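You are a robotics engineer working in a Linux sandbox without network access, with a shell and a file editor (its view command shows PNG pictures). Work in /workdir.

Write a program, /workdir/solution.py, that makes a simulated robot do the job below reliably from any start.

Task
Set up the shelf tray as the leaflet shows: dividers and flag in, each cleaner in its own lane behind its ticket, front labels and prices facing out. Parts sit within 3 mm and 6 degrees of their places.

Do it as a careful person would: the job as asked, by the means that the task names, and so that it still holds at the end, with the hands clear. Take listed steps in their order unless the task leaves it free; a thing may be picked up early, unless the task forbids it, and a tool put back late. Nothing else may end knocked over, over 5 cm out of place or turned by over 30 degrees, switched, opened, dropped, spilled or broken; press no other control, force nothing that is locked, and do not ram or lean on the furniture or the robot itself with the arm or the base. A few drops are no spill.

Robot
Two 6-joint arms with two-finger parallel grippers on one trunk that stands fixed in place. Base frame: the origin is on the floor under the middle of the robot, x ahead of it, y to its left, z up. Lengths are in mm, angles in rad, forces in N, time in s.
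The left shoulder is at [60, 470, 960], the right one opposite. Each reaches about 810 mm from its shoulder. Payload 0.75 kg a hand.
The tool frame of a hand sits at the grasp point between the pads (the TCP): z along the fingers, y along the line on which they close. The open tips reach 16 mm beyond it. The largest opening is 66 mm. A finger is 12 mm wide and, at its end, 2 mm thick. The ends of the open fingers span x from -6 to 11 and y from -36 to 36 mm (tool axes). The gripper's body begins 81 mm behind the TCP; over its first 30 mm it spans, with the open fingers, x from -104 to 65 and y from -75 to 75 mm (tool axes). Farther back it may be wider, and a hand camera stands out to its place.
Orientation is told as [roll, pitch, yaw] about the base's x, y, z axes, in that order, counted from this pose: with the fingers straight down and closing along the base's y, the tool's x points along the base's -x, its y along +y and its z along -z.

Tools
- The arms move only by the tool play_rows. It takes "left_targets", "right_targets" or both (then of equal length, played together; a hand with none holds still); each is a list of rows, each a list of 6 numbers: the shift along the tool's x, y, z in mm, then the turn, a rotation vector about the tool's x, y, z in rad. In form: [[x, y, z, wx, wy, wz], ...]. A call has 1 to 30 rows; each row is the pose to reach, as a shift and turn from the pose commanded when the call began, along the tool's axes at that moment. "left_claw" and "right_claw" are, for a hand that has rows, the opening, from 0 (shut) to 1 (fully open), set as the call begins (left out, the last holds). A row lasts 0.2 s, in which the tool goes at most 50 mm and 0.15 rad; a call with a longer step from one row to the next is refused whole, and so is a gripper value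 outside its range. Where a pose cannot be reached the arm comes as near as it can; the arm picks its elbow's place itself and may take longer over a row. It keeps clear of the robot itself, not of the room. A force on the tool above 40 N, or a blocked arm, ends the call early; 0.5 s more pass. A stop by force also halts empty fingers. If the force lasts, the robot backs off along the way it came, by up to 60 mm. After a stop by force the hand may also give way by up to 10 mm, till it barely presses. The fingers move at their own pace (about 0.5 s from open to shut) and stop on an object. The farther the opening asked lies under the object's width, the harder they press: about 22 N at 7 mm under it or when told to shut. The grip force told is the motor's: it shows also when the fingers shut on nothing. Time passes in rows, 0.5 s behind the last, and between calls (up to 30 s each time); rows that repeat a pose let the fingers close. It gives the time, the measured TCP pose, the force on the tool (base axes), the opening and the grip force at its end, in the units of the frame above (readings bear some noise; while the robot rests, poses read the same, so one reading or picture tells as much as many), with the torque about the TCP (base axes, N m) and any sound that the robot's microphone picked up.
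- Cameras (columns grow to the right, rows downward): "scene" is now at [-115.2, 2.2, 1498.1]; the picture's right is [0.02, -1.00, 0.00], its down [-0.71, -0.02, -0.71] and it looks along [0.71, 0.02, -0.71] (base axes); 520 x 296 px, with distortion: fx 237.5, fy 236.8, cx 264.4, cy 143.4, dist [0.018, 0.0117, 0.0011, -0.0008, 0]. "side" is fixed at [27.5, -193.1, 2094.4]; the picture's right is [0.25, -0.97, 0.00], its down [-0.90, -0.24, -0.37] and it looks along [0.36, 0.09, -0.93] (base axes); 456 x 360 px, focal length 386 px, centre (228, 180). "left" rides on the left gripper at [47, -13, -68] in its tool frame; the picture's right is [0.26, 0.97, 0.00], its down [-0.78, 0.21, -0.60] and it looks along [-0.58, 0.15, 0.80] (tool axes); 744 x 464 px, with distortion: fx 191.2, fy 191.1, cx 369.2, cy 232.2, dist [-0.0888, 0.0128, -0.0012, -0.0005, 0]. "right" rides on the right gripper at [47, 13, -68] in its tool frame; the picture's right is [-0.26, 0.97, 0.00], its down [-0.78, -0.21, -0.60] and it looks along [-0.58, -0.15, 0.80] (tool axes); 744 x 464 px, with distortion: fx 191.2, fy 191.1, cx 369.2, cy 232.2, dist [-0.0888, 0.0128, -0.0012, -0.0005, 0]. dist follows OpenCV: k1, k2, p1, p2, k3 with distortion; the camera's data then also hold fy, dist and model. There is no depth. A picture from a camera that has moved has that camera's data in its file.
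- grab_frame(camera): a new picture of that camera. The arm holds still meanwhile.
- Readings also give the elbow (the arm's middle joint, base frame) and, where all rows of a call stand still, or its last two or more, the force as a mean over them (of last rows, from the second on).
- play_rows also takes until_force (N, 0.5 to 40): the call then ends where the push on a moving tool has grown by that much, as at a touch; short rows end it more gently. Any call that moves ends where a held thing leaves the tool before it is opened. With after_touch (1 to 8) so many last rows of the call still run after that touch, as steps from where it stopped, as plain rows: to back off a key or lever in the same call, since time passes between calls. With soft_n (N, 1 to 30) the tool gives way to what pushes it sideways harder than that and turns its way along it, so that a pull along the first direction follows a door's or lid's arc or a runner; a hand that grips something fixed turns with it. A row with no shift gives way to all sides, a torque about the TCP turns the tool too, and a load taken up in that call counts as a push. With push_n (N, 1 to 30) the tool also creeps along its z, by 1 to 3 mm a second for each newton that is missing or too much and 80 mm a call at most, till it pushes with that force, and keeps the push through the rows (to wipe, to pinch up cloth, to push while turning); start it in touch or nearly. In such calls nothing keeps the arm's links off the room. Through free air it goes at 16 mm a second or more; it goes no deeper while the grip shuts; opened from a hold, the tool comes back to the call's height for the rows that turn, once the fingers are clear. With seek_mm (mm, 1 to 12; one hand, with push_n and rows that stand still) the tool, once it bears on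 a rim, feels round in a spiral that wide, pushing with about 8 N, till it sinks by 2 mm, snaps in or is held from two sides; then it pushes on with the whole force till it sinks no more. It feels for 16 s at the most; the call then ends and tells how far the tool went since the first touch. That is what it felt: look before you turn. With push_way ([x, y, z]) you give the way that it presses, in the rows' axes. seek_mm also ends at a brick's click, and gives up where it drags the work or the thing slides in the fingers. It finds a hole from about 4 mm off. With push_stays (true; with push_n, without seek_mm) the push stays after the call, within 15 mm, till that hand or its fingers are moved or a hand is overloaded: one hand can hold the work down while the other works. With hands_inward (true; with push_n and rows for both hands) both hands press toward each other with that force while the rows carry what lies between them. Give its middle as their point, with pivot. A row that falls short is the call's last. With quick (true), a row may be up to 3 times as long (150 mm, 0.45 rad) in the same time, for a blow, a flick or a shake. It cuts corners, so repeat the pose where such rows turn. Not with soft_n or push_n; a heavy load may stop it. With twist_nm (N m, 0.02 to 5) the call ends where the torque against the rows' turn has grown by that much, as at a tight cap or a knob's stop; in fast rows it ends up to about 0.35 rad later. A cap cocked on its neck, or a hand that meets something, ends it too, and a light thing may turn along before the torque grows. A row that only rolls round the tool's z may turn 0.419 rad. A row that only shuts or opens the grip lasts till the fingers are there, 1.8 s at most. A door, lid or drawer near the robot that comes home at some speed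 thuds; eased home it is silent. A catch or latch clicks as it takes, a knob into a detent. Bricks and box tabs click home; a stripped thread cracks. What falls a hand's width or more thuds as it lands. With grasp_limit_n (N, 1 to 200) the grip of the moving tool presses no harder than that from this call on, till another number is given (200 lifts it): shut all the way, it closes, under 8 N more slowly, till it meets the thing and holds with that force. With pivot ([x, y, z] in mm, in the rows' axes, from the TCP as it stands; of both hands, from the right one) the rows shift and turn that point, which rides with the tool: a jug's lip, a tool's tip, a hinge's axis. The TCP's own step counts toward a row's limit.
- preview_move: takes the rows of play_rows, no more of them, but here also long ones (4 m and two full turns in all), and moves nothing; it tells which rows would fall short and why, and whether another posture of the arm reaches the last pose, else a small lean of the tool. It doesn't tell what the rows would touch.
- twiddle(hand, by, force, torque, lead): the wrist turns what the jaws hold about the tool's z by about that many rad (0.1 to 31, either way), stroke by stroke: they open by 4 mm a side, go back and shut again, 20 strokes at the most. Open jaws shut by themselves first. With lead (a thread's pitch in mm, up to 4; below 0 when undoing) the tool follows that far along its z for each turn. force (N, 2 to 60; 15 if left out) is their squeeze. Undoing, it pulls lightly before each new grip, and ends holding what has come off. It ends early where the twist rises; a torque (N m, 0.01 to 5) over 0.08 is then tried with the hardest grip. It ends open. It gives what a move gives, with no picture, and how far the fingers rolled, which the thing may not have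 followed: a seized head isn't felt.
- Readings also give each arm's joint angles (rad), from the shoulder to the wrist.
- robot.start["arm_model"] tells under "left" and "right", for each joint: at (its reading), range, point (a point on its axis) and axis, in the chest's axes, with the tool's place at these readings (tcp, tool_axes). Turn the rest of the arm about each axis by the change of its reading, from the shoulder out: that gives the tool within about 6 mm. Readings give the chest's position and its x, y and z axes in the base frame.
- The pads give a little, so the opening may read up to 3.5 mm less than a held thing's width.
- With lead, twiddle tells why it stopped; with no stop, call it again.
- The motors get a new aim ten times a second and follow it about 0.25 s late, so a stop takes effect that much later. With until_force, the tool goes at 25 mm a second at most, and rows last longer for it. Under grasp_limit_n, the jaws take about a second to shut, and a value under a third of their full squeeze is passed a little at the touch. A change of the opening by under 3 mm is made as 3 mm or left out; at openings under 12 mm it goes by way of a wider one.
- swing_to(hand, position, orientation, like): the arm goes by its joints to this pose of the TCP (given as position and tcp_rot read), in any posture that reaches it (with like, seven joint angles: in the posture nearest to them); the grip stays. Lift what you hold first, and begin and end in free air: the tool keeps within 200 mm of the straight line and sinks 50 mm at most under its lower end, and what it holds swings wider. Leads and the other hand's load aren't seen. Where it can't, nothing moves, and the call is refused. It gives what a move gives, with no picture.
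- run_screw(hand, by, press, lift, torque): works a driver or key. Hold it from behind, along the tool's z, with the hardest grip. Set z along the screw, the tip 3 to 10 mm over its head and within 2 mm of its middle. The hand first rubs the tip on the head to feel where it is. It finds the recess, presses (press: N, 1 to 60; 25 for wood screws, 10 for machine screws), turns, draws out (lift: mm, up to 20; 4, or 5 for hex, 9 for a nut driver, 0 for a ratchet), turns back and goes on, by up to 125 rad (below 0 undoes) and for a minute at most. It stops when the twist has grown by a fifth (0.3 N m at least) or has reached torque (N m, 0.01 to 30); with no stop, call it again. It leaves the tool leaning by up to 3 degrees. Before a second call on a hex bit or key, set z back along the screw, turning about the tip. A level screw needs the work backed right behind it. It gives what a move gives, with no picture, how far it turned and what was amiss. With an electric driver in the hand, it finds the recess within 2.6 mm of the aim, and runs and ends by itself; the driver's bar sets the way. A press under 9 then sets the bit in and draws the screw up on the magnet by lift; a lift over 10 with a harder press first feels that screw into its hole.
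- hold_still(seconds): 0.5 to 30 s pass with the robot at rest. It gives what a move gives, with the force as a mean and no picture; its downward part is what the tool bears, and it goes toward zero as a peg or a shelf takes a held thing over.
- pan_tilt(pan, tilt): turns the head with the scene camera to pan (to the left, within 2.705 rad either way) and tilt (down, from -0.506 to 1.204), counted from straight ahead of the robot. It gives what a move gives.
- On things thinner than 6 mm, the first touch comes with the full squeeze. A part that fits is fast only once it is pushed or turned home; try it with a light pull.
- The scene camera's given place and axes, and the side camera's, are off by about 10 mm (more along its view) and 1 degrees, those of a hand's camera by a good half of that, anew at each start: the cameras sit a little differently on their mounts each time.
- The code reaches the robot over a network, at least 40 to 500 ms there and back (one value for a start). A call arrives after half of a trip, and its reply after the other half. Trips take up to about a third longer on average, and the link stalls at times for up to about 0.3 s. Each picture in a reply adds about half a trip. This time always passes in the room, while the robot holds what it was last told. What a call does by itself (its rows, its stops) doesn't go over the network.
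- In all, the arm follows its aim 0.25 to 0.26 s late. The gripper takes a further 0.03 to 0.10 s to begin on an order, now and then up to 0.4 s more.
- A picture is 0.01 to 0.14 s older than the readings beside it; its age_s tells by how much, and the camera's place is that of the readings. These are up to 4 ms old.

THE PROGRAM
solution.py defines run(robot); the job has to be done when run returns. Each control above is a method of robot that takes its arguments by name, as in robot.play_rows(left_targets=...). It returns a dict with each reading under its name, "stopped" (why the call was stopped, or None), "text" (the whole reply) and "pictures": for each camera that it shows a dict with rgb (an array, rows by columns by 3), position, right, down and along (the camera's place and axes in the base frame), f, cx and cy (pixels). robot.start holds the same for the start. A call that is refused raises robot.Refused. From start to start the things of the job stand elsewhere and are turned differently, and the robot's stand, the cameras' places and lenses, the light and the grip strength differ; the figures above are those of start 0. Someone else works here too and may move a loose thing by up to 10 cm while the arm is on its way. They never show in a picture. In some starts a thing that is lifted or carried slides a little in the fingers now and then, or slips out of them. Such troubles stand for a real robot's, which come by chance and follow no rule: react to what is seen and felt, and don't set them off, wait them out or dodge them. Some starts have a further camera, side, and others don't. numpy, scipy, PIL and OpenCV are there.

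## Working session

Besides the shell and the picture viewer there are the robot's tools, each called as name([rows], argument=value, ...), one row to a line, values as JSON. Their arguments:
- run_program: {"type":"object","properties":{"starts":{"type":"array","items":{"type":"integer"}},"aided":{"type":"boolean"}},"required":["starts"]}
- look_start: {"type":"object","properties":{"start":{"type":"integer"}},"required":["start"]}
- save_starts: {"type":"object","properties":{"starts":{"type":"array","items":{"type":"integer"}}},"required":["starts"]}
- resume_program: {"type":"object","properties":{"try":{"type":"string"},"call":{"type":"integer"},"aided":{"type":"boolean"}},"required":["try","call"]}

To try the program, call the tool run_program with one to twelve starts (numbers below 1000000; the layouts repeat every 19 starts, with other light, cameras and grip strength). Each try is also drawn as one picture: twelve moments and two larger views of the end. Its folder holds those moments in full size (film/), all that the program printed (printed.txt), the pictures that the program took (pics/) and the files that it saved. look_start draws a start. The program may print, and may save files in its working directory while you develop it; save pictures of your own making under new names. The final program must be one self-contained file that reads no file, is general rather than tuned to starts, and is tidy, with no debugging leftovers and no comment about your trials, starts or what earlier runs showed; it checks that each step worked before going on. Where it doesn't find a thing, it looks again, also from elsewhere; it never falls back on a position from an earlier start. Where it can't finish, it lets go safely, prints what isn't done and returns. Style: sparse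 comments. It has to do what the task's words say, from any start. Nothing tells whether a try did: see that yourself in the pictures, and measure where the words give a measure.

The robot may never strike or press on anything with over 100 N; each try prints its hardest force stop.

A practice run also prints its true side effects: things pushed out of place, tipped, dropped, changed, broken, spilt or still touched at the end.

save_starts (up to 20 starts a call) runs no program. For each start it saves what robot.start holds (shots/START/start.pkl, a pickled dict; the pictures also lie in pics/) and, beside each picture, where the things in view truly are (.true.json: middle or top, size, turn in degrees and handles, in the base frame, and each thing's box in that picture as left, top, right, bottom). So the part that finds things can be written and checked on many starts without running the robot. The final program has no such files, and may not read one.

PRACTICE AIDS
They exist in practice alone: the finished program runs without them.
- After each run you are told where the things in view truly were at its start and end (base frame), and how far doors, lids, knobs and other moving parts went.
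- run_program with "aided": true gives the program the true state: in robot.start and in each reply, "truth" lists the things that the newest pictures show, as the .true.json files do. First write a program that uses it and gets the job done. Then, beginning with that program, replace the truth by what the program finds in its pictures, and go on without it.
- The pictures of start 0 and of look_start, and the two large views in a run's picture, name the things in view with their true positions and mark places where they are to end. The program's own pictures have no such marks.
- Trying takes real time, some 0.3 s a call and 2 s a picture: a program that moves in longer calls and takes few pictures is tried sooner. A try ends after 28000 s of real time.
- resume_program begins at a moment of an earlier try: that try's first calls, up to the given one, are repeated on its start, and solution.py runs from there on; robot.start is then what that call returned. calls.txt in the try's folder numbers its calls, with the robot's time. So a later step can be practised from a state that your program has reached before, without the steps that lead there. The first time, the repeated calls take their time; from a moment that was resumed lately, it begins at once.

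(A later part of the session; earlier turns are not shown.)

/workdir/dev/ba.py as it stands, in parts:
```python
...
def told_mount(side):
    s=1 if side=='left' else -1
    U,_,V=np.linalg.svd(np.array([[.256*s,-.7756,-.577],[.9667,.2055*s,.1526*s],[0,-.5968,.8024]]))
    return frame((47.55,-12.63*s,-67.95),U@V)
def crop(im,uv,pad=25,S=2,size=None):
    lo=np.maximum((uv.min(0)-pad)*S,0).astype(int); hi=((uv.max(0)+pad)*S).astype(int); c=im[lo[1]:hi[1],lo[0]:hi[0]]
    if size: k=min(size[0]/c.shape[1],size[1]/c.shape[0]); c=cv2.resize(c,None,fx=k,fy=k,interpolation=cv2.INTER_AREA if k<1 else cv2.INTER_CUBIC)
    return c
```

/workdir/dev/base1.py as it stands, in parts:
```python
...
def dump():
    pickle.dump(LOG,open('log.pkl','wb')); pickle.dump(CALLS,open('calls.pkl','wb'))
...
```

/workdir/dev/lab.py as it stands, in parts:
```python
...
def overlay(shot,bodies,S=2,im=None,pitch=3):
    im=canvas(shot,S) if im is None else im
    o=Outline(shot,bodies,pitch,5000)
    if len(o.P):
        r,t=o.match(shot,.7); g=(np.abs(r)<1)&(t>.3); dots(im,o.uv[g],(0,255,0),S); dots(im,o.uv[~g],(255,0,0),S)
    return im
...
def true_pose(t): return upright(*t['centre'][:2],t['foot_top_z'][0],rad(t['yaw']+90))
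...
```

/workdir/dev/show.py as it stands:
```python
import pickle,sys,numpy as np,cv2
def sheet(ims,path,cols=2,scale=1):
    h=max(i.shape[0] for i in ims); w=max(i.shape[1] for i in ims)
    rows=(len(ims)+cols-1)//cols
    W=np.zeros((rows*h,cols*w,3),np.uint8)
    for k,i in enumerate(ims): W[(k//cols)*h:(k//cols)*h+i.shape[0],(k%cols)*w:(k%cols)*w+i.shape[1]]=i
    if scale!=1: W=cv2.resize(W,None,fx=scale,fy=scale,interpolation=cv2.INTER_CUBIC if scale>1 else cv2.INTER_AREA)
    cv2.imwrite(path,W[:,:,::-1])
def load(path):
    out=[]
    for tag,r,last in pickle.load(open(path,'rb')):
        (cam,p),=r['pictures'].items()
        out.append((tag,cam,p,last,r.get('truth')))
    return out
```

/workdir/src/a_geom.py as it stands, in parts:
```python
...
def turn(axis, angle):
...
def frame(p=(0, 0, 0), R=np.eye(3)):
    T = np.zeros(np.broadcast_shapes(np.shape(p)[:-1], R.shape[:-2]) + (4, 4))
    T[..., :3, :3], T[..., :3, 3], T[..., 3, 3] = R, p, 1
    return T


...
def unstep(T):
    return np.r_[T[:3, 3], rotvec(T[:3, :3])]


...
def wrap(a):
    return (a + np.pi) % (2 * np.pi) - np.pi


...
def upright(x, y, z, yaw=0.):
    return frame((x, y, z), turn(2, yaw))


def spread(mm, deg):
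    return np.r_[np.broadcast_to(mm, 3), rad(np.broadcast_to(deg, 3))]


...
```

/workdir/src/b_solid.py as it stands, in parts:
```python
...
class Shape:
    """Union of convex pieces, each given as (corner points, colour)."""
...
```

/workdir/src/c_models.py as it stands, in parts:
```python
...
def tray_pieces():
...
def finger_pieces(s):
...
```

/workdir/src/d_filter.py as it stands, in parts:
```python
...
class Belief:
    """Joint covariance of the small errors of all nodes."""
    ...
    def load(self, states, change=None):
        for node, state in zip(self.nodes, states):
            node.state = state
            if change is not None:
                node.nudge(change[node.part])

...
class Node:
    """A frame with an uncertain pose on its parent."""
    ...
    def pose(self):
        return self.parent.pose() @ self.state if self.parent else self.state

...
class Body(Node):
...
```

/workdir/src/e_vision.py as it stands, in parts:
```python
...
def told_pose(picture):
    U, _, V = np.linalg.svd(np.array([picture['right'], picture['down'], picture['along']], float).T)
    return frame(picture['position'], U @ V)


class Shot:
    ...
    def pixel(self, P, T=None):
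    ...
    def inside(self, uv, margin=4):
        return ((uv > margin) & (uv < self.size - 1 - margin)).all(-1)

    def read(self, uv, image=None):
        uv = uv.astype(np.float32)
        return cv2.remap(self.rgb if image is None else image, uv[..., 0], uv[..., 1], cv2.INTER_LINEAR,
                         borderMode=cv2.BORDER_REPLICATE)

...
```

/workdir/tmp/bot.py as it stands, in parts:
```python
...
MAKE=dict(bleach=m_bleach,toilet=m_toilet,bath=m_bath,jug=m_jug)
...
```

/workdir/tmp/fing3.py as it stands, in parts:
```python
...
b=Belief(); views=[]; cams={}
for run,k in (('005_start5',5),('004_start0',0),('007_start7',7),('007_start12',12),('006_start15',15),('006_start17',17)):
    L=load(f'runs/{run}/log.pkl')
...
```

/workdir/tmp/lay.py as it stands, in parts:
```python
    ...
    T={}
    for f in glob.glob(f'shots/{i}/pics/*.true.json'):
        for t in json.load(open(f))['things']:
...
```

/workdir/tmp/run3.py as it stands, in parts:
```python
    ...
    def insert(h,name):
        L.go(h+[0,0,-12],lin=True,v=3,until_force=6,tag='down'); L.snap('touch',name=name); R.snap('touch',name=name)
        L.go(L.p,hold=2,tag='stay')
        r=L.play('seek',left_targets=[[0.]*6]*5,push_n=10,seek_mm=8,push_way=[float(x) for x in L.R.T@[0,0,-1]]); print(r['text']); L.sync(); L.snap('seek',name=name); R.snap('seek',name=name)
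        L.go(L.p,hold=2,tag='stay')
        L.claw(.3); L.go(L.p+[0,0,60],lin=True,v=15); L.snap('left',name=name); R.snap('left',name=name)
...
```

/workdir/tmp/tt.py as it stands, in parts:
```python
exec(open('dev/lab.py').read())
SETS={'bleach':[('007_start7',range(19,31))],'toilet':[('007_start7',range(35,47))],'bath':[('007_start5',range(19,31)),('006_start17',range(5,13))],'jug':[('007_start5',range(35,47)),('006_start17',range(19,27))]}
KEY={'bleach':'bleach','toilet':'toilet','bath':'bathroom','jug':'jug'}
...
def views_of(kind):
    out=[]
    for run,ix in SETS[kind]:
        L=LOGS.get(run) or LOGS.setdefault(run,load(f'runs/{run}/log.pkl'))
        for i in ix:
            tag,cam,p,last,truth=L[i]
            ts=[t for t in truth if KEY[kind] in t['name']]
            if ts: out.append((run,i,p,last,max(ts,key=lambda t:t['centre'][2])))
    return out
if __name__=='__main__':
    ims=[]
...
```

View /workdir/tmp/a.png

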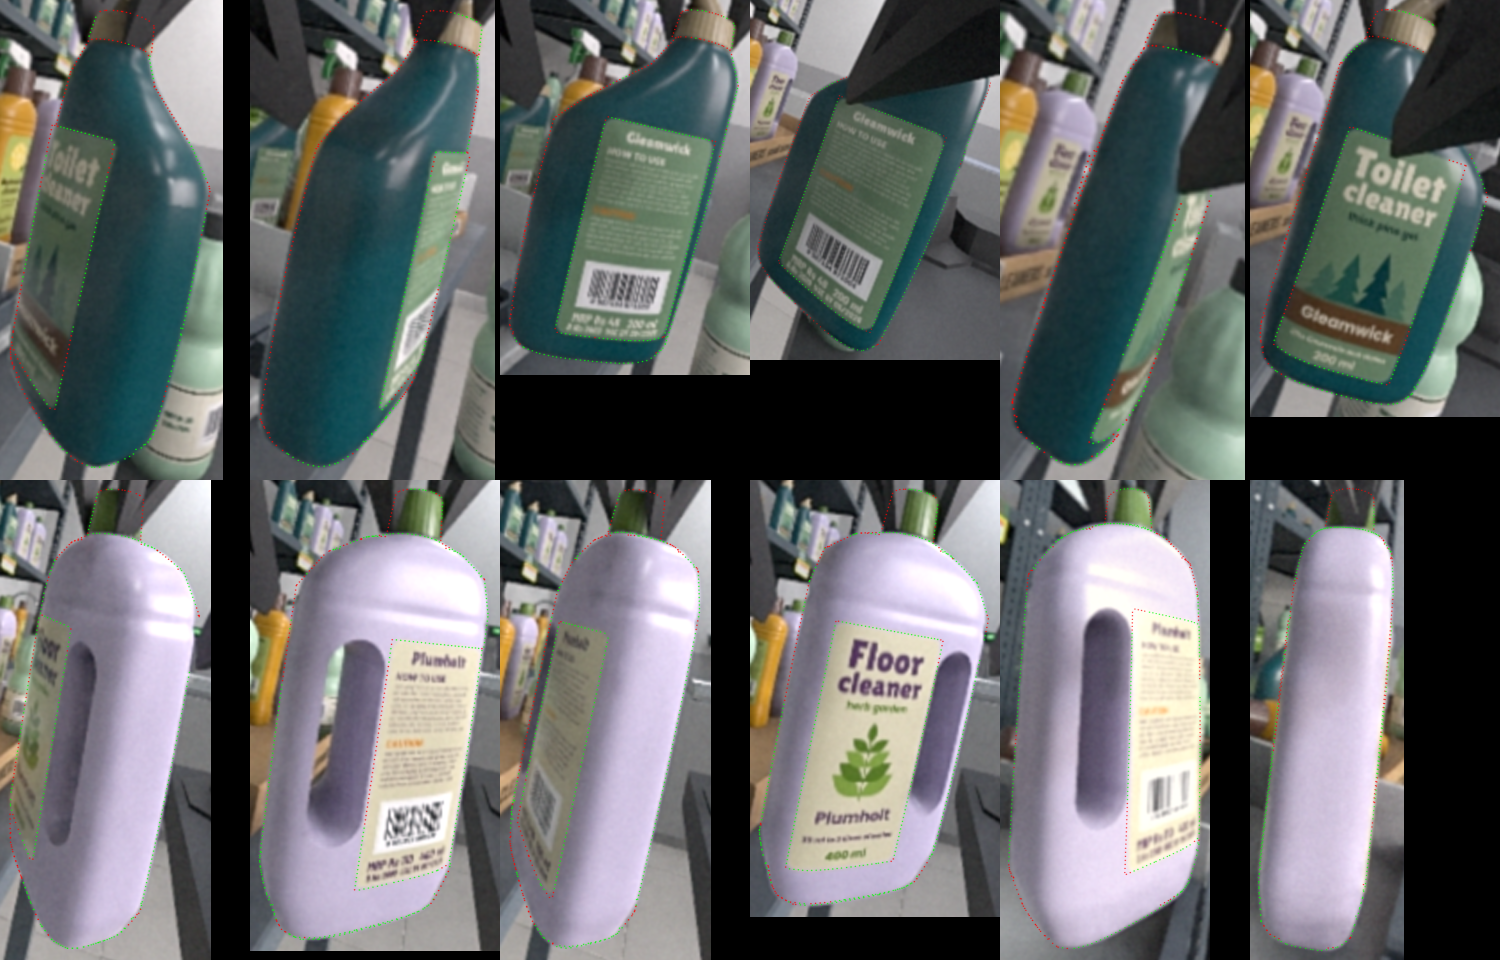

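```bash
cd /workdir && cat > tmp/lay2.py <<'EOF'
exec(open('dev/lab.py').read())
def things(i):
    out=[]
    for f in sorted(glob.glob(f'shots/{i}/pics/*.true.json')):
        for t in json.load(open(f))['things']:
            if not any(t['name']==o['name'] and t['centre']==o['centre'] for o in out): out.append(t)
    return out
if __name__=='__main__':
  Hs=[];Bs=[]
  for i in range(19):
    T=things(i); names=sorted(set(t['name'] for t in T))
    flag=[t for t in T if 'flag' in t['name']][0]; tray=[t for t in T if 'tray' in t['name']][0]
    parts=sorted([t for t in T if 'divider' in t['name']],key=lambda t:-t['centre'][1])+[[t for t in T if c in t['name']][0] for c in ('teal','yellow','purple','green')]
    P=np.array([t['centre'][:2] for t in parts])-flag['centre'][:2]; a=np.arctan2(*(P[0]-P[2]+P[6]-P[3]+P[4]-P[5])[::-1])-np.pi/2
    a=rad(flag['yaw']+90); Hs.append(P@turn(2,a)[:2,:2])
    B=[t for t in T if 'small' in t['name']]; jug=min([t for t in B if 'jug' in t['name']],key=lambda t:t['centre'][0]); F=true_pose(jug)
    Q=[(t['name'][6:10],*put(inv(F),t['centre'])[:2].round(),round(np.degrees(wrap(rad(t['yaw']-jug['yaw']))))) for t in B]; Q.sort(key=lambda q:(q[1]>40,-q[2]))
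    print(i,'tray',tray['centre'][:2],tray['yaw']+90,'flag',flag['centre'][:2],flag['yaw']+90,'jug',jug['centre'][:2],jug['yaw']+90,' '.join(f'{n}:{x:.0f},{y:.0f},{w}' for n,x,y,w in Q if n!='floo' or x>40))
  print(np.mean(Hs,0),np.std(Hs,0),sep='\n'); print(names)
EOF
python3 tmp/lay2.py; tail -30 runs/007_start12/printed.txt | cut -c1-200 | tail -3
```

```text
0 tray [494.0, -1.0] 3.0 flag [541.0, 416.0] 0.0 jug [464.0, -369.0] 3.0 bath:-9,94,11 blea:7,-91,75 toil:15,-166,-19 toil:77,97,177 blea:85,13,-35 bath:91,-58,85
1 tray [501.0, 55.0] -1.0 flag [532.0, 470.0] 1.0 jug [475.0, -307.0] -16.0 bath:-7,94,11 blea:8,-90,75 toil:15,-166,-19 toil:78,97,177 blea:86,12,-35 bath:92,-58,85
2 tray [450.0, 142.0] 0.0 flag [485.0, 568.0] 0.0 jug [424.0, -209.0] -5.0 bath:-7,94,11 blea:8,-91,75 toil:16,-166,-19 toil:79,97,177 blea:86,13,-35 bath:91,-58,85
3 tray [471.0, -22.0] -4.0 flag [485.0, 418.0] 0.0 jug [406.0, -394.0] -6.0 bath:-8,94,11 blea:8,-91,75 toil:14,-166,-19 toil:78,97,177 blea:85,12,-35 bath:91,-59,85
4 tray [506.0, 40.0] 7.0 flag [544.0, 467.0] -4.0 jug [481.0, -301.0] -12.0 bath:-8,93,11 blea:8,-91,75 toil:16,-166,-19 toil:77,97,177 blea:85,12,-35 bath:92,-58,85
5 tray [435.0, 37.0] 2.0 flag [489.0, 478.0] -2.0 jug [410.0, -308.0] -6.0 bath:-8,94,11 blea:8,-91,75 toil:14,-166,-19 toil:78,97,177 blea:85,12,-35 bath:91,-59,85
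6 tray [407.0, 86.0] -9.0 flag [417.0, 523.0] 2.0 jug [366.0, -255.0] -4.0 bath:-9,94,11 blea:8,-91,75 toil:17,-166,-19 toil:77,98,177 blea:85,13,-35 bath:92,-58,85
7 tray [353.0, -21.0] -3.0 flag [371.0, 432.0] 7.0 jug [325.0, -356.0] -14.0 bath:-8,94,11 blea:8,-91,75 toil:16,-166,-19 toil:78,98,177 blea:85,13,-35 bath:92,-58,85
8 tray [390.0, 103.0] 1.0 flag [427.0, 528.0] -2.0 jug [363.0, -263.0] 0.0 bath:-7,94,11 blea:8,-90,75 toil:15,-166,-19 toil:79,97,177 blea:86,12,-35 bath:92,-58,85
9 tray [415.0, 52.0] -7.0 flag [421.0, 523.0] 1.0 jug [356.0, -300.0] -10.0 bath:-8,94,11 blea:8,-90,75 toil:15,-166,-19 toil:77,98,177 blea:85,13,-35 bath:91,-58,85
10 tray [361.0, 21.0] -8.0 flag [384.0, 470.0] 2.0 jug [343.0, -313.0] -7.0 bath:-7,94,11 blea:8,-91,75 toil:15,-166,-19 toil:79,97,177 blea:85,12,-35 bath:92,-58,85
11 tray [396.0, -4.0] -2.0 flag [435.0, 418.0] 0.0 jug [361.0, -389.0] -9.0 bath:-9,94,11 blea:7,-91,75 toil:15,-167,-19 toil:78,97,177 blea:85,12,-35 bath:91,-58,85
12 tray [428.0, 52.0] -3.0 flag [424.0, 472.0] 3.0 jug [365.0, -313.0] 0.0 bath:-8,93,11 blea:9,-91,75 toil:17,-166,-19 toil:78,97,177 blea:86,13,-35 bath:92,-58,85
13 tray [453.0, 59.0] 3.0 flag [479.0, 516.0] -1.0 jug [416.0, -289.0] -12.0 bath:-8,93,11 blea:8,-90,75 toil:16,-166,-19 toil:78,97,177 blea:85,12,-35 bath:92,-58,85
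14 tray [438.0, -6.0] 4.0 flag [488.0, 411.0] -6.0 jug [444.0, -350.0] -1.0 bath:-8,94,11 blea:8,-91,75 toil:15,-166,-19 toil:78,96,177 blea:86,11,-35 bath:91,-58,85
15 tray [472.0, 49.0] -2.0 flag [495.0, 477.0] -1.0 jug [417.0, -289.0] -5.0 bath:-8,94,11 blea:8,-91,75 toil:16,-166,-19 toil:78,97,177 blea:85,12,-35 bath:91,-58,85
16 tray [413.0, 40.0] 1.0 flag [428.0, 484.0] 5.0 jug [361.0, -323.0] -9.0 bath:-8,94,11 blea:8,-91,75 toil:15,-166,-19 toil:79,98,177 blea:86,13,-35 bath:91,-58,85
17 tray [381.0, 39.0] 1.0 flag [432.0, 471.0] -1.0 jug [381.0, -305.0] -13.0 bath:-8,94,11 blea:8,-91,75 toil:16,-167,-19 toil:77,97,177 blea:85,13,-35 bath:91,-58,85
18 tray [510.0, 98.0] -1.0 flag [535.0, 518.0] 0.0 jug [459.0, -304.0] 1.0 bath:-8,94,11 blea:8,-90,75 toil:16,-166,-19 toil:78,98,177 blea:85,13,-35 bath:92,-58,85
[[ -50.14 -118.02]
 [ -50.12 -158.03]
 [ -50.11 -198.02]
 [ -60.2   -61.02]
 [-104.99    9.92]
 [-105.15  -61.01]
 [ -60.09   10.01]]
[[0.62 0.48]
 [0.88 0.56]
 [0.92 0.49]
 [0.4  0.44]
 [0.3  0.6 ]
 [0.52 0.68]
 [0.36 0.41]]
['green price ticket', 'lane divider', 'offer flag', 'purple price ticket', 'shelf tray', 'small bathroom cleaner bottle', 'small bleach bottle', 'small floor cleaner jug', 'small toilet cleaner bottle', 'teal price ticket', 'yellow price ticket']
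  pic 58 left [('small toilet cleaner bottle', [387.0, -72.0, 967.0], -67.0, 0), ('small toilet cleaner bottle', [442.0, -216.0, 959.0], 87.0, 0)]
89  right t 232.4 at [ 344.6  -91.4 1108.3] cmd [ 345.2  -93.1 1118. ] F [1.0, 1.1, -3.6] gap 66.0 0.0 None [("right joints allow a turn about the tool's z of", [4.887, -1.047])]
90  left t 235.1 at [ 258.3  256.  1125.2] cmd [ 260.  250. 1120.] F [2.0, -2.8, 2.7] gap 66.0 0.0 None [("left joints allow a turn about the tool's z of", [2.793, -3.142])]
```

```bash
cd /workdir && cat > tmp/scene.py <<'EOF'
__name__='x'
sys_argv=__import__('sys').argv; _a=sys_argv[:]; del sys_argv[1:]
exec(open('tmp/bot.py').read()); exec(open('tmp/lay2.py').read()); sys.argv[:]=_a
TB={k:pickle.load(open(f'tmp/th_{k}.pkl','rb')) for k in MAKE}
CARD,RED,YEL=(135,100,70),(190,30,30),(225,165,20)
TICK=dict(teal=(20,85,90),yellow=YEL,purple=(140,100,200),green=(110,190,130))
SEAT=dict(teal=(-60,-61),yellow=(-105,10),purple=(-105,-61),green=(-60,10))
def make(t):
    o={}
    o['holder']=[box((t['hx0'],t['hx1']),(t['hy0'],t['hy1']),(0,t['hz']),BLACK),box((-t['fx'],t['fx']),(-t['fy'],t['fy']),(8,t['fz']),BLACK)]
    o['holder']+=[box((-50-t['dx'],-50+t['dx']),(y-t['dy'],y+t['dy']),(8,t['dz']),BLACK) for y in (-118,-158,-198)]
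    o['holder']+=[box((x-t['tx'],x+t['tx']),(y-t['ty'],y+t['ty']),(8,t['tz']),BLACK) for x,y in SEAT.values()]
    o['divider']=[box((-t['Dx'],t['Dx']),(-t['Dy'],t['Dy']),(0,t['Dz']),WHITE)]
    for k,c in TICK.items(): o[k]=[box((-t['Tx'],t['Tx']),(-t['Ty'],t['Ty']),(0,t['Tz']),c),box((-2.2,-2),(-t['Py'],t['Py']),(t['P0'],t['P1']),(170,170,165))]
    o['flag']=[box((-t['sx'],t['sx']),(-t['sy'],t['sy']),(0,t['p0']),WHITE),box((-t['px'],t['px']),(-t['py'],t['py']),(t['p0'],t['p1']),RED)]
    X,Y,Z,w=t['cx'],t['cy'],t['cz'],t['cw']
    o['carton']=[box((-X,X),(-Y,Y),(0,4),CARD)]+[box((s*X,s*(X-w)),(-Y,Y),(0,Z if s<0 else t['cb']),CARD) for s in (-1,1)]+[box((-X,X),(s*Y,s*(Y-w)),(0,t['cs']),CARD) for s in (-1,1)]
    o['tray']=tray_pieces()
    for k in MAKE: o[k]=MAKE[k]({**TB[k],**{n[len(k)+1:]:v for n,v in t.items() if n.startswith(k+'.')}})['b']
    return o
TH0=dict(hx0=-135,hx1=35,hy0=-218,hy1=55,hz=8,fx=6,fy=9,fz=40,dx=74,dy=5,dz=24,tx=5,ty=33,tz=24,Dx=71,Dy=2,Dz=65,Tx=2,Ty=30,Tz=50,Py=27,P0=22,P1=47,sx=3,sy=6,p0=180,p1=235,px=3,py=44,cx=85,cy=180,cz=38,cb=38,cs=38,cw=3)
PACK=[('bath',-8,94,11),('jug',0,0,0),('bleach',8,-90.6,75),('toilet',15.5,-166,-19),('toilet',78,97.2,177),('bleach',85.4,12.4,-35),('bath',91.5,-58.2,85),('jug',100,-142,13)]
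def world(b,k,th,cart):
    S={n:Shape(p) for n,p in make(th).items()}; T=things(k); get=lambda n:[t for t in T if n in t['name']]
    tray=Body(b,'tray',S['tray'],None,true_pose(get('tray')[0]),spread((.3,.3,0),(0,0,.3)))
    f=get('flag')[0]; holder=Body(b,'holder',S['holder'],None,upright(*f['centre'][:2],876,rad(f['yaw']+90)),spread((.3,.3,0),(0,0,.3)))
    sd=spread((.1,.1,0),(.2,.2,.1))
    parts=[Body(b,'divider',S['divider'],holder,frame((-50,y,8)),sd) for y in (-118,-158,-198)]+[Body(b,n,S[n],holder,frame((*p,8)),sd) for n,p in SEAT.items()]+[Body(b,'flag',S['flag'],holder,frame((0,0,8)),sd)]
    J=true_pose(min(get('jug'),key=lambda t:t['centre'][0]))@frame((0,0,-4))
    carton=Body(b,'carton',S['carton'],None,J@cart,spread((.4,.4,0),(0,0,.4)))
    bots=[Body(b,n,S[n],carton,inv(cart)@upright(x,y,4,rad(a)),spread((.3,.3,0),(0,0,.3)) if x<99 else spread((8,8,0),(0,0,6))) for n,x,y,a in PACK]
    return tray,holder,parts,carton,bots
FS=[Shape(finger_pieces(s)) for s in (-1,1)]
def view(b,k,l,things_,sd=spread(7,2.2)):
    tag,side,p,last,truth=l
    tool=Node(b,None,told_pose(p)@inv(told_mount(side)),sd); cam=Node(b,tool,MOUNTS[k,side],spread(0,0))
    fs=[Body(b,'f',FS[j],tool,frame((0,s*last[side+'_finger_gap']/2,0))) for j,s in enumerate((-1,1))]
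    return Shot(p,cam,fs+things_)
EOF
cat > tmp/t.py <<'EOF'
exec(open('tmp/scene.py').read())
ims=[]
cart=upright(46,-36,0,rad(5))
for run,k,ix in (('007_start5',5,(3,8,11)),('007_start7',7,(10,)),):
    L=load(f'runs/{run}/log.pkl')
    for i in ix:
        b=Belief(); tray,holder,parts,carton,bots=world(b,k,TH0,cart); sh=view(b,k,L[i],[tray,holder,carton]+parts+bots); t0=time.time()
        if L[i][1]=='left': q=[fit(sh,holder,parts,need=.2),fit(sh,tray,need=.2)]; B=[tray,holder]+parts
        else: q=[fit(sh,carton,bots[:7],need=.2),fit(sh,tray,need=.2),fit(sh,bots[7],need=.2)]; B=[tray,carton]+bots; print(unstep(cart@bots[7].state))
        print(run,i,q,time.time()-t0); uv=np.vstack([sh.pixel(put(x.pose(),x.shape.corners)) for x in B[1:]])
        ims.append(crop(overlay(sh,B,3,pitch=2),uv,10,3,(750,620)))
sheet(ims,'tmp/a.png')
EOF
python3 tmp/t.py
```

```text
007_start5 3 [0.7744726799942109, 0.7254882718384478] 0.13772964477539062
[ 101.73 -146.34    4.      0.      0.      0.21]
007_start5 8 [0.6486292158139165, 0.712844177882178, 0.6021928663289475] 0.8105523586273193
[ 100.   -142.      4.      0.      0.      0.23]
007_start5 11 [0.6357016915759904, 0.6048408911577099, None] 0.5901968479156494
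[  99.05 -145.53    4.      0.      0.      0.25]
007_start7 10 [0.5592918508121084, 0.7754010425721116, 0.676084976723068] 0.43159031867980957
```

View /workdir/tmp/a.png

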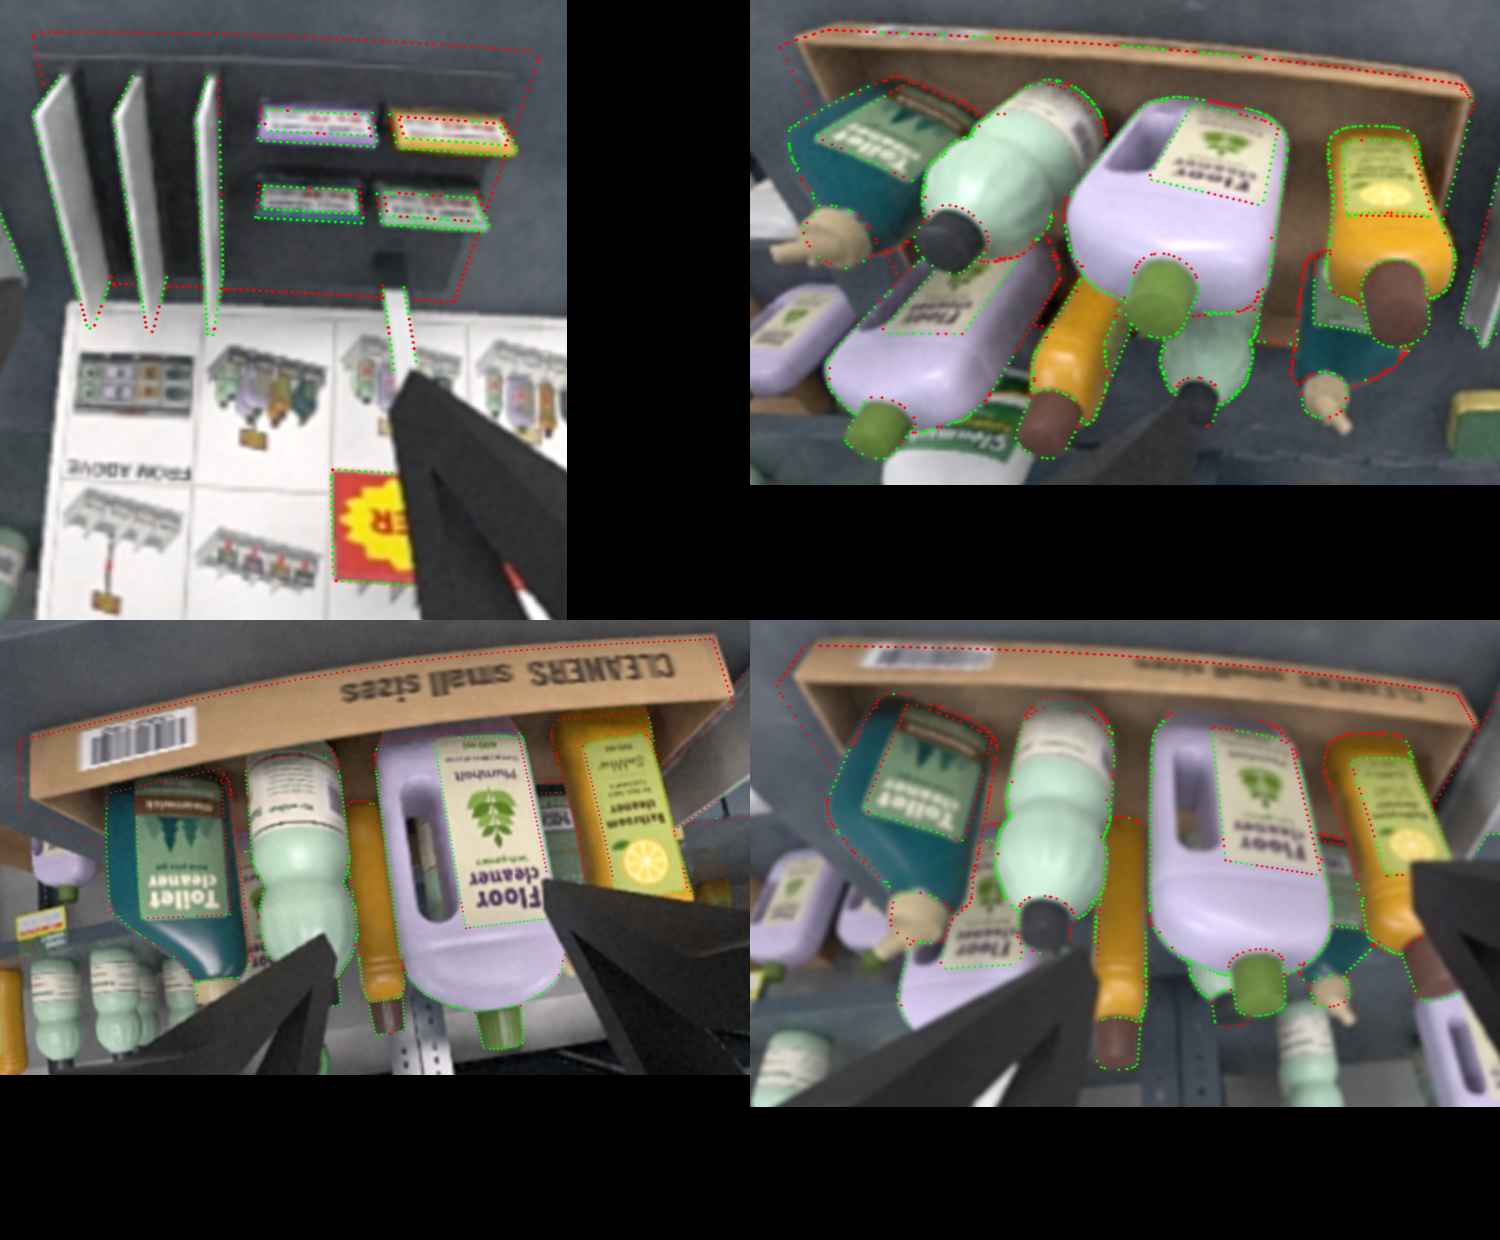

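```bash
cd /workdir && python3 - <<'EOF'
s=open('tmp/scene.py').read()
s=s.replace("    o['tray']=tray_pieces()\n","""    o['carton']=[(p@turn(2,rad(t['oa'])).T+[t['ox'],t['oy'],0],c) for p,c in o['carton']]
    o['tray']=[box((-t['bu'],t['bu']),(-t['bv'],t['bv']),(t['b0'],t['bz']),GREY),box((t['su']-6,t['su']+t['st']),(-t['sv'],t['sv']),(t['bz'],t['sz']),SLATE)]
    o['tray']+=[box((-t['wu'],t['wu']),(t['wi']*s,t['wo']*s),(t['bz'],t['wz']),GREY) for s in (-1,1)]
    o['tray']+=[box((t['pu'],-74),(y-t['pw'],y+t['pw']),(t['bz'],t['pz']),SLATE) for y in LANES]
    ends=(163.9,)+SLOTS+(-163.9,)
    for a,b in zip(ends,ends[1:]): o['tray']+=[box((-74,-t['ri']),(b+2.5,a-2.5),(t['bz'],t['rz']),SLATE),box((t['ki'],t['ko']),(b+2.5,a-2.5),(t['bz'],t['kz']),SLATE)]
""")
s=s.replace("hx0=-135,hx1=35,hy0=-218,hy1=55","ox=0,oy=0,oa=0,bu=91,bv=167.5,b0=4,bz=12,su=82,st=6,sv=9,sz=48,wu=74.3,wi=161.4,wo=165.4,wz=57,pu=-85.3,pw=33,pz=28,ri=62,rz=28,ki=62,ko=74,kz=41.5,hx0=-125,hx1=27,hy0=-214,hy1=48").replace("cx=85,cy=180","cx=90,cy=174").replace("('jug',100,-142,13)","('jug',100.5,-146,13)")
open('tmp/scene.py','w').write(s)
EOF
cat > tmp/joint.py <<'EOF'
exec(open('tmp/scene.py').read())
cart=upright(46,-36,0,rad(5)); part=sys.argv[1]
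th=pickle.load(open('tmp/th_scene.pkl','rb')) if os.path.exists('tmp/th_scene.pkl') else dict(TH0)
for k in MAKE:
    for n in ('c0','c1','cr','ct','cy'):
        if n in TB[k]: th.setdefault(k+'.'+n,TB[k][n])
for a in sys.argv[2:]: k,v=a.split('='); th[k]=float(v)
PICS=dict(holder=[('005_start5',5,range(34,43)),('007_start5',5,(3,4,5,6)),('007_start7',7,(3,4,5,6)),('007_start12',12,(3,4,5,6))],
 carton=[('007_start5',5,range(7,15)),('007_start7',7,range(7,15)),('007_start12',12,range(7,15))],
 tray=[('005_start5',5,range(19,34)),('007_start5',5,(3,4,5,6,7,8)),('007_start7',7,(3,4,5,6,7,8)),('006_start15',15,(0,7))])[part]
FREE=dict(holder='hx0 hx1 hy0 hy1 fx fy fz dx dy dz tx ty tz Py P0 P1 sx sy p0 px Dy Tx'.split(),carton='ox oy oa cx cy cz cb cs'.split()+[k for k in th if '.' in k],tray='bu bv b0 bz su st sv sz wu wi wo wz pu pw pz ri rz ki ko kz'.split())[part]
b=Belief(); views=[]
for run,k,ix in PICS:
    L=load(f'runs/{run}/log.pkl'); tray,holder,parts,carton,bots=world(b,k,th,cart)
    for i in ix:
        al=[tray,holder]+parts+([carton]+bots if part=='carton' else [])
        sh=view(b,k,L[i],al); sh.tag=(run,i); views.append((sh,dict(holder=[holder,tray]+parts,carton=[carton,tray]+bots,tray=[tray]+parts[:3])[part],(tray,holder,parts,carton,bots)))
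P0=b.P.copy(); good=[]
for sh,B,(tray,holder,parts,carton,bots) in views:
    order=dict(holder=[(holder,parts),(tray,None)],carton=[(carton,bots[:7]),(tray,None)],tray=[(tray,None),(holder,parts)])[part]
    q=[fit(sh,n,bs,need=.35) for n,bs in order]; print(sh.tag,np.array(q,float),end='; ')
    if max(x or 0 for x in q)>.45: good.append((sh,B))
b.P=P0; print()
ba(b,good,make,th,FREE,stages=(3,2,1.5,1,1,.7,.7),psd=4.); pickle.dump(th,open('tmp/th_scene.pkl','wb'))
if part=='carton':
    for v in views[::8]: x=unstep(cart@v[2][4][7].state); print(x[:2],np.degrees(x[5]))
ims=[]
for sh,B in good[::len(good)//4][:4]:
    uv=np.vstack([sh.pixel(put(x.pose(),x.shape.corners)) for x in (B[:1] if part=='tray' else B[:1]+B[2:])]); ims.append(crop(overlay(sh,B,3,pitch=2),uv[sh.inside(uv)],10,3,(750,620)))
sheet(ims,f'tmp/j_{part}.png')
EOF
time python3 tmp/joint.py holder
```

```text
('005_start5', 34) [0.7  0.84]; ('005_start5', 35) [0.71  nan]; ('005_start5', 36) [0.76 0.64]; ('005_start5', 37) [0.77 0.85]; ('005_start5', 38) [0.87 0.8 ]; ('005_start5', 39) [0.85 0.81]; ('005_start5', 40) [0.79 0.47]; ('005_start5', 41) [0.85 0.67]; ('005_start5', 42) [0.76 0.83]; ('007_start5', 3) [0.77 0.73]; ('007_start5', 4) [0.87 0.76]; ('007_start5', 5) [0.72 0.66]; ('007_start5', 6) [ nan 0.68]; ('007_start7', 3) [0.74 0.86]; ('007_start7', 4) [0.86 0.77]; ('007_start7', 5) [0.73 0.63]; ('007_start7', 6) [ nan 0.58]; ('007_start12', 3) [0.67 0.82]; ('007_start12', 4) [0.79 0.74]; ('007_start12', 5) [0.68 0.17]; ('007_start12', 6) [nan 0.6]; 
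hx0=-123.60(0.10) hx1=25.44(0.22) hy0=-217.31(0.38) hy1=46.36(0.18) fx=4.40(0.72) fy=10.01(0.44) fz=40.96(1.03) dx=73.30(0.31) dy=4.01(0.47) dz=25.77(0.69) tx=4.13(0.94) ty=32.88(1.23) tz=24.26(2.17) Py=27.19(0.07) P0=20.72(0.13) P1=45.37(0.10) sx=3.04(0.17) sy=6.46(0.10) p0=179.00(0.23) px=1.95(0.23) Dy=1.96(0.04) Tx=1.96(0.05)
res [0.16 0.14 0.16 0.18 0.15 0.19 0.16 0.19 0.19 0.21 0.21 0.14 0.26 0.21 0.18 0.16 0.19 0.21 0.19 0.33 0.21]
real	0m15.345s
user	0m18.840s
sys	0m0.300s
```

View /workdir/tmp/j_holder.png

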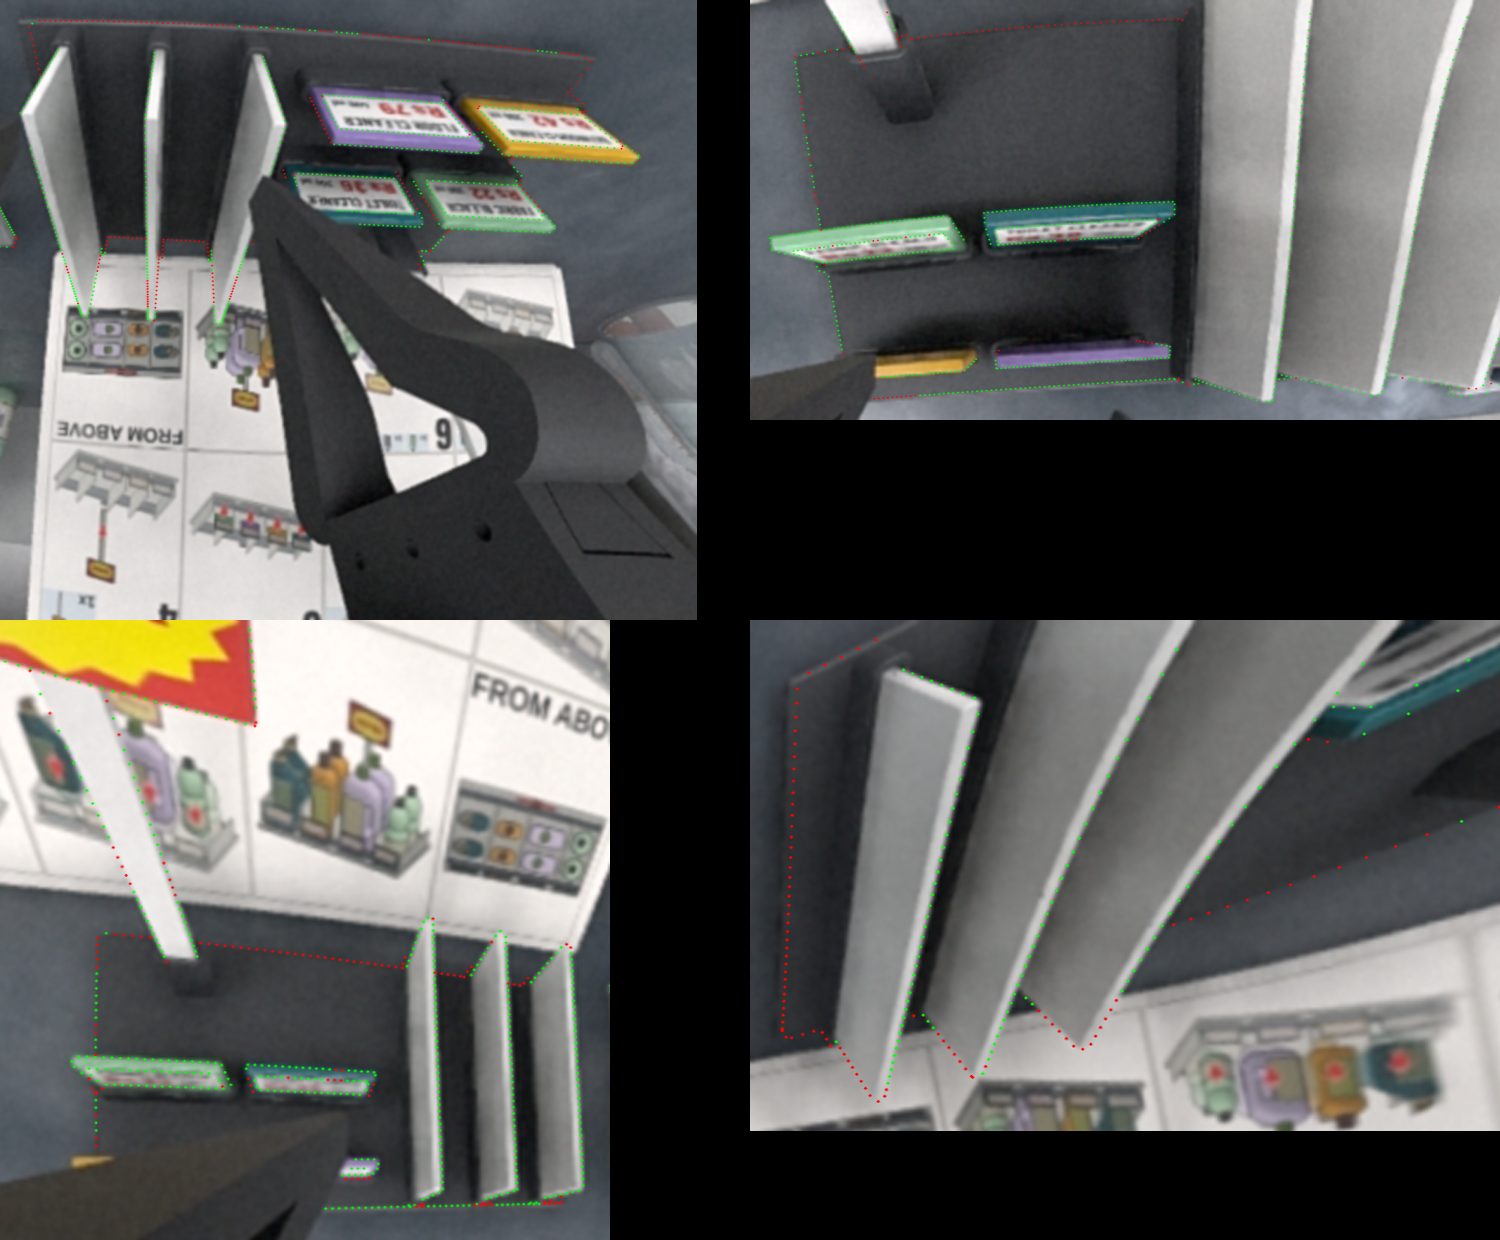

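```bash
cd /workdir && python3 tmp/joint.py carton | tail -5; python3 tmp/joint.py carton | tail -5;  python3 tmp/joint.py tray; python3 -c "
import cv2,sys; sys.path.insert(0,'dev')
from show import *
sheet([cv2.imread(f'tmp/j_{k}.png')[:,:,::-1] for k in ('tray',)],'tmp/a.png',1)"
```

```text
ox=0.43(0.34) oy=3.93(0.10) oa=-0.10(0.04) cx=89.72(0.33) cy=174.72(0.09) cz=35.34(0.09) cb=36.76(1.08) cs=36.70(0.19) bleach.c0=137.49(0.22) bleach.c1=151.49(0.20) bleach.cr=10.62(0.10) bleach.ct=10.49(0.11) toilet.c0=128.56(0.16) toilet.c1=139.68(0.27) toilet.cr=12.17(0.10) toilet.ct=11.67(0.13) toilet.cy=16.52(0.09) bath.c0=154.06(0.17) bath.c1=178.47(0.19) bath.cr=12.96(0.09) bath.ct=11.92(0.11) jug.c0=166.93(0.20) jug.c1=186.42(0.16) jug.cr=11.60(0.10) jug.ct=10.79(0.10) jug.cy=3.74(0.07)
res [0.28 0.28 0.27 0.27 0.26 0.29 0.3  0.33 0.36 0.29 0.3  0.22 0.32 0.3  0.4  0.3  0.29 0.31 0.27 0.24 0.29 0.24 0.34 0.27]
[ 100.72 -145.35] 12.533102964027774
[ 100.6  -145.22] 12.163376045134756
[ 100.51 -145.37] 12.50755189630853
ox=0.47(0.34) oy=3.93(0.10) oa=-0.10(0.04) cx=89.75(0.34) cy=174.72(0.09) cz=35.34(0.09) cb=36.60(1.09) cs=36.64(0.18) bleach.c0=137.51(0.22) bleach.c1=151.48(0.21) bleach.cr=10.63(0.10) bleach.ct=10.48(0.11) toilet.c0=128.57(0.16) toilet.c1=139.78(0.28) toilet.cr=12.18(0.10) toilet.ct=11.63(0.13) toilet.cy=16.52(0.09) bath.c0=154.03(0.17) bath.c1=178.44(0.19) bath.cr=12.95(0.09) bath.ct=11.92(0.11) jug.c0=166.94(0.20) jug.c1=186.40(0.15) jug.cr=11.61(0.10) jug.ct=10.78(0.10) jug.cy=3.73(0.07)
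res [0.28 0.28 0.27 0.27 0.26 0.29 0.31 0.33 0.36 0.28 0.29 0.22 0.31 0.3  0.4  0.3  0.29 0.31 0.27 0.24 0.29 0.25 0.33 0.27]
[ 100.71 -145.35] 12.524961864146945
[ 100.59 -145.21] 12.179918748511508
[ 100.5  -145.37] 12.508948299426109
('005_start5', 19) [0.52 0.82]; ('005_start5', 20) [0.47 0.72]; ('005_start5', 21) [0.53  nan]; ('005_start5', 22) [0.58  nan]; ('005_start5', 23) [0.41  nan]; ('005_start5', 24) [0.49  nan]; ('005_start5', 25) [0.46  nan]; ('005_start5', 26) [0.44  nan]; ('005_start5', 27) [0.46 0.49]; ('005_start5', 28) [0.6  0.91]; ('005_start5', 29) [0.51  nan]; ('005_start5', 30) [0.57  nan]; ('005_start5', 31) [0.49  nan]; ('005_start5', 32) [0.73 0.66]; ('005_start5', 33) [0.6 nan]; ('007_start5', 3) [0.73 0.81]; ('007_start5', 4) [0.75 0.88]; ('007_start5', 5) [0.67 0.78]; ('007_start5', 6) [0.68  nan]; ('007_start5', 7) [0.77  nan]; ('007_start5', 8) [0.72 0.77]; ('007_start7', 3) [0.86 0.82]; ('007_start7', 4) [0.77 0.89]; ('007_start7', 5) [0.63 0.7 ]; ('007_start7', 6) [0.62  nan]; ('007_start7', 7) [0.72  nan]; ('007_start7', 8) [0.59  nan]; ('006_start15', 0) [0.64 0.24]; ('006_start15', 7) [0.63 0.24]; 
bu=90.60(0.10) bv=166.86(0.17) b0=2.72(0.27) bz=11.42(0.23) su=81.13(1.07) st=6.77(1.12) sv=8.95(0.37) sz=47.48(0.44) wu=74.39(0.11) wi=161.51(0.20) wo=165.47(0.16) wz=56.51(0.22) pu=-85.62(0.10) pw=32.53(0.18) pz=26.00(0.38) ri=61.91(0.11) rz=27.77(0.28) ki=62.91(0.11) ko=72.28(0.18) kz=41.30(0.26)
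res [0.08 0.24 0.19 0.11 0.33 0.31 0.45 0.14 0.08 0.13 0.13 0.1  0.11 0.18 0.16 0.11 0.13 0.1  0.16 0.13 0.13 0.1  0.11 0.19 0.12 0.1  0.09]
```

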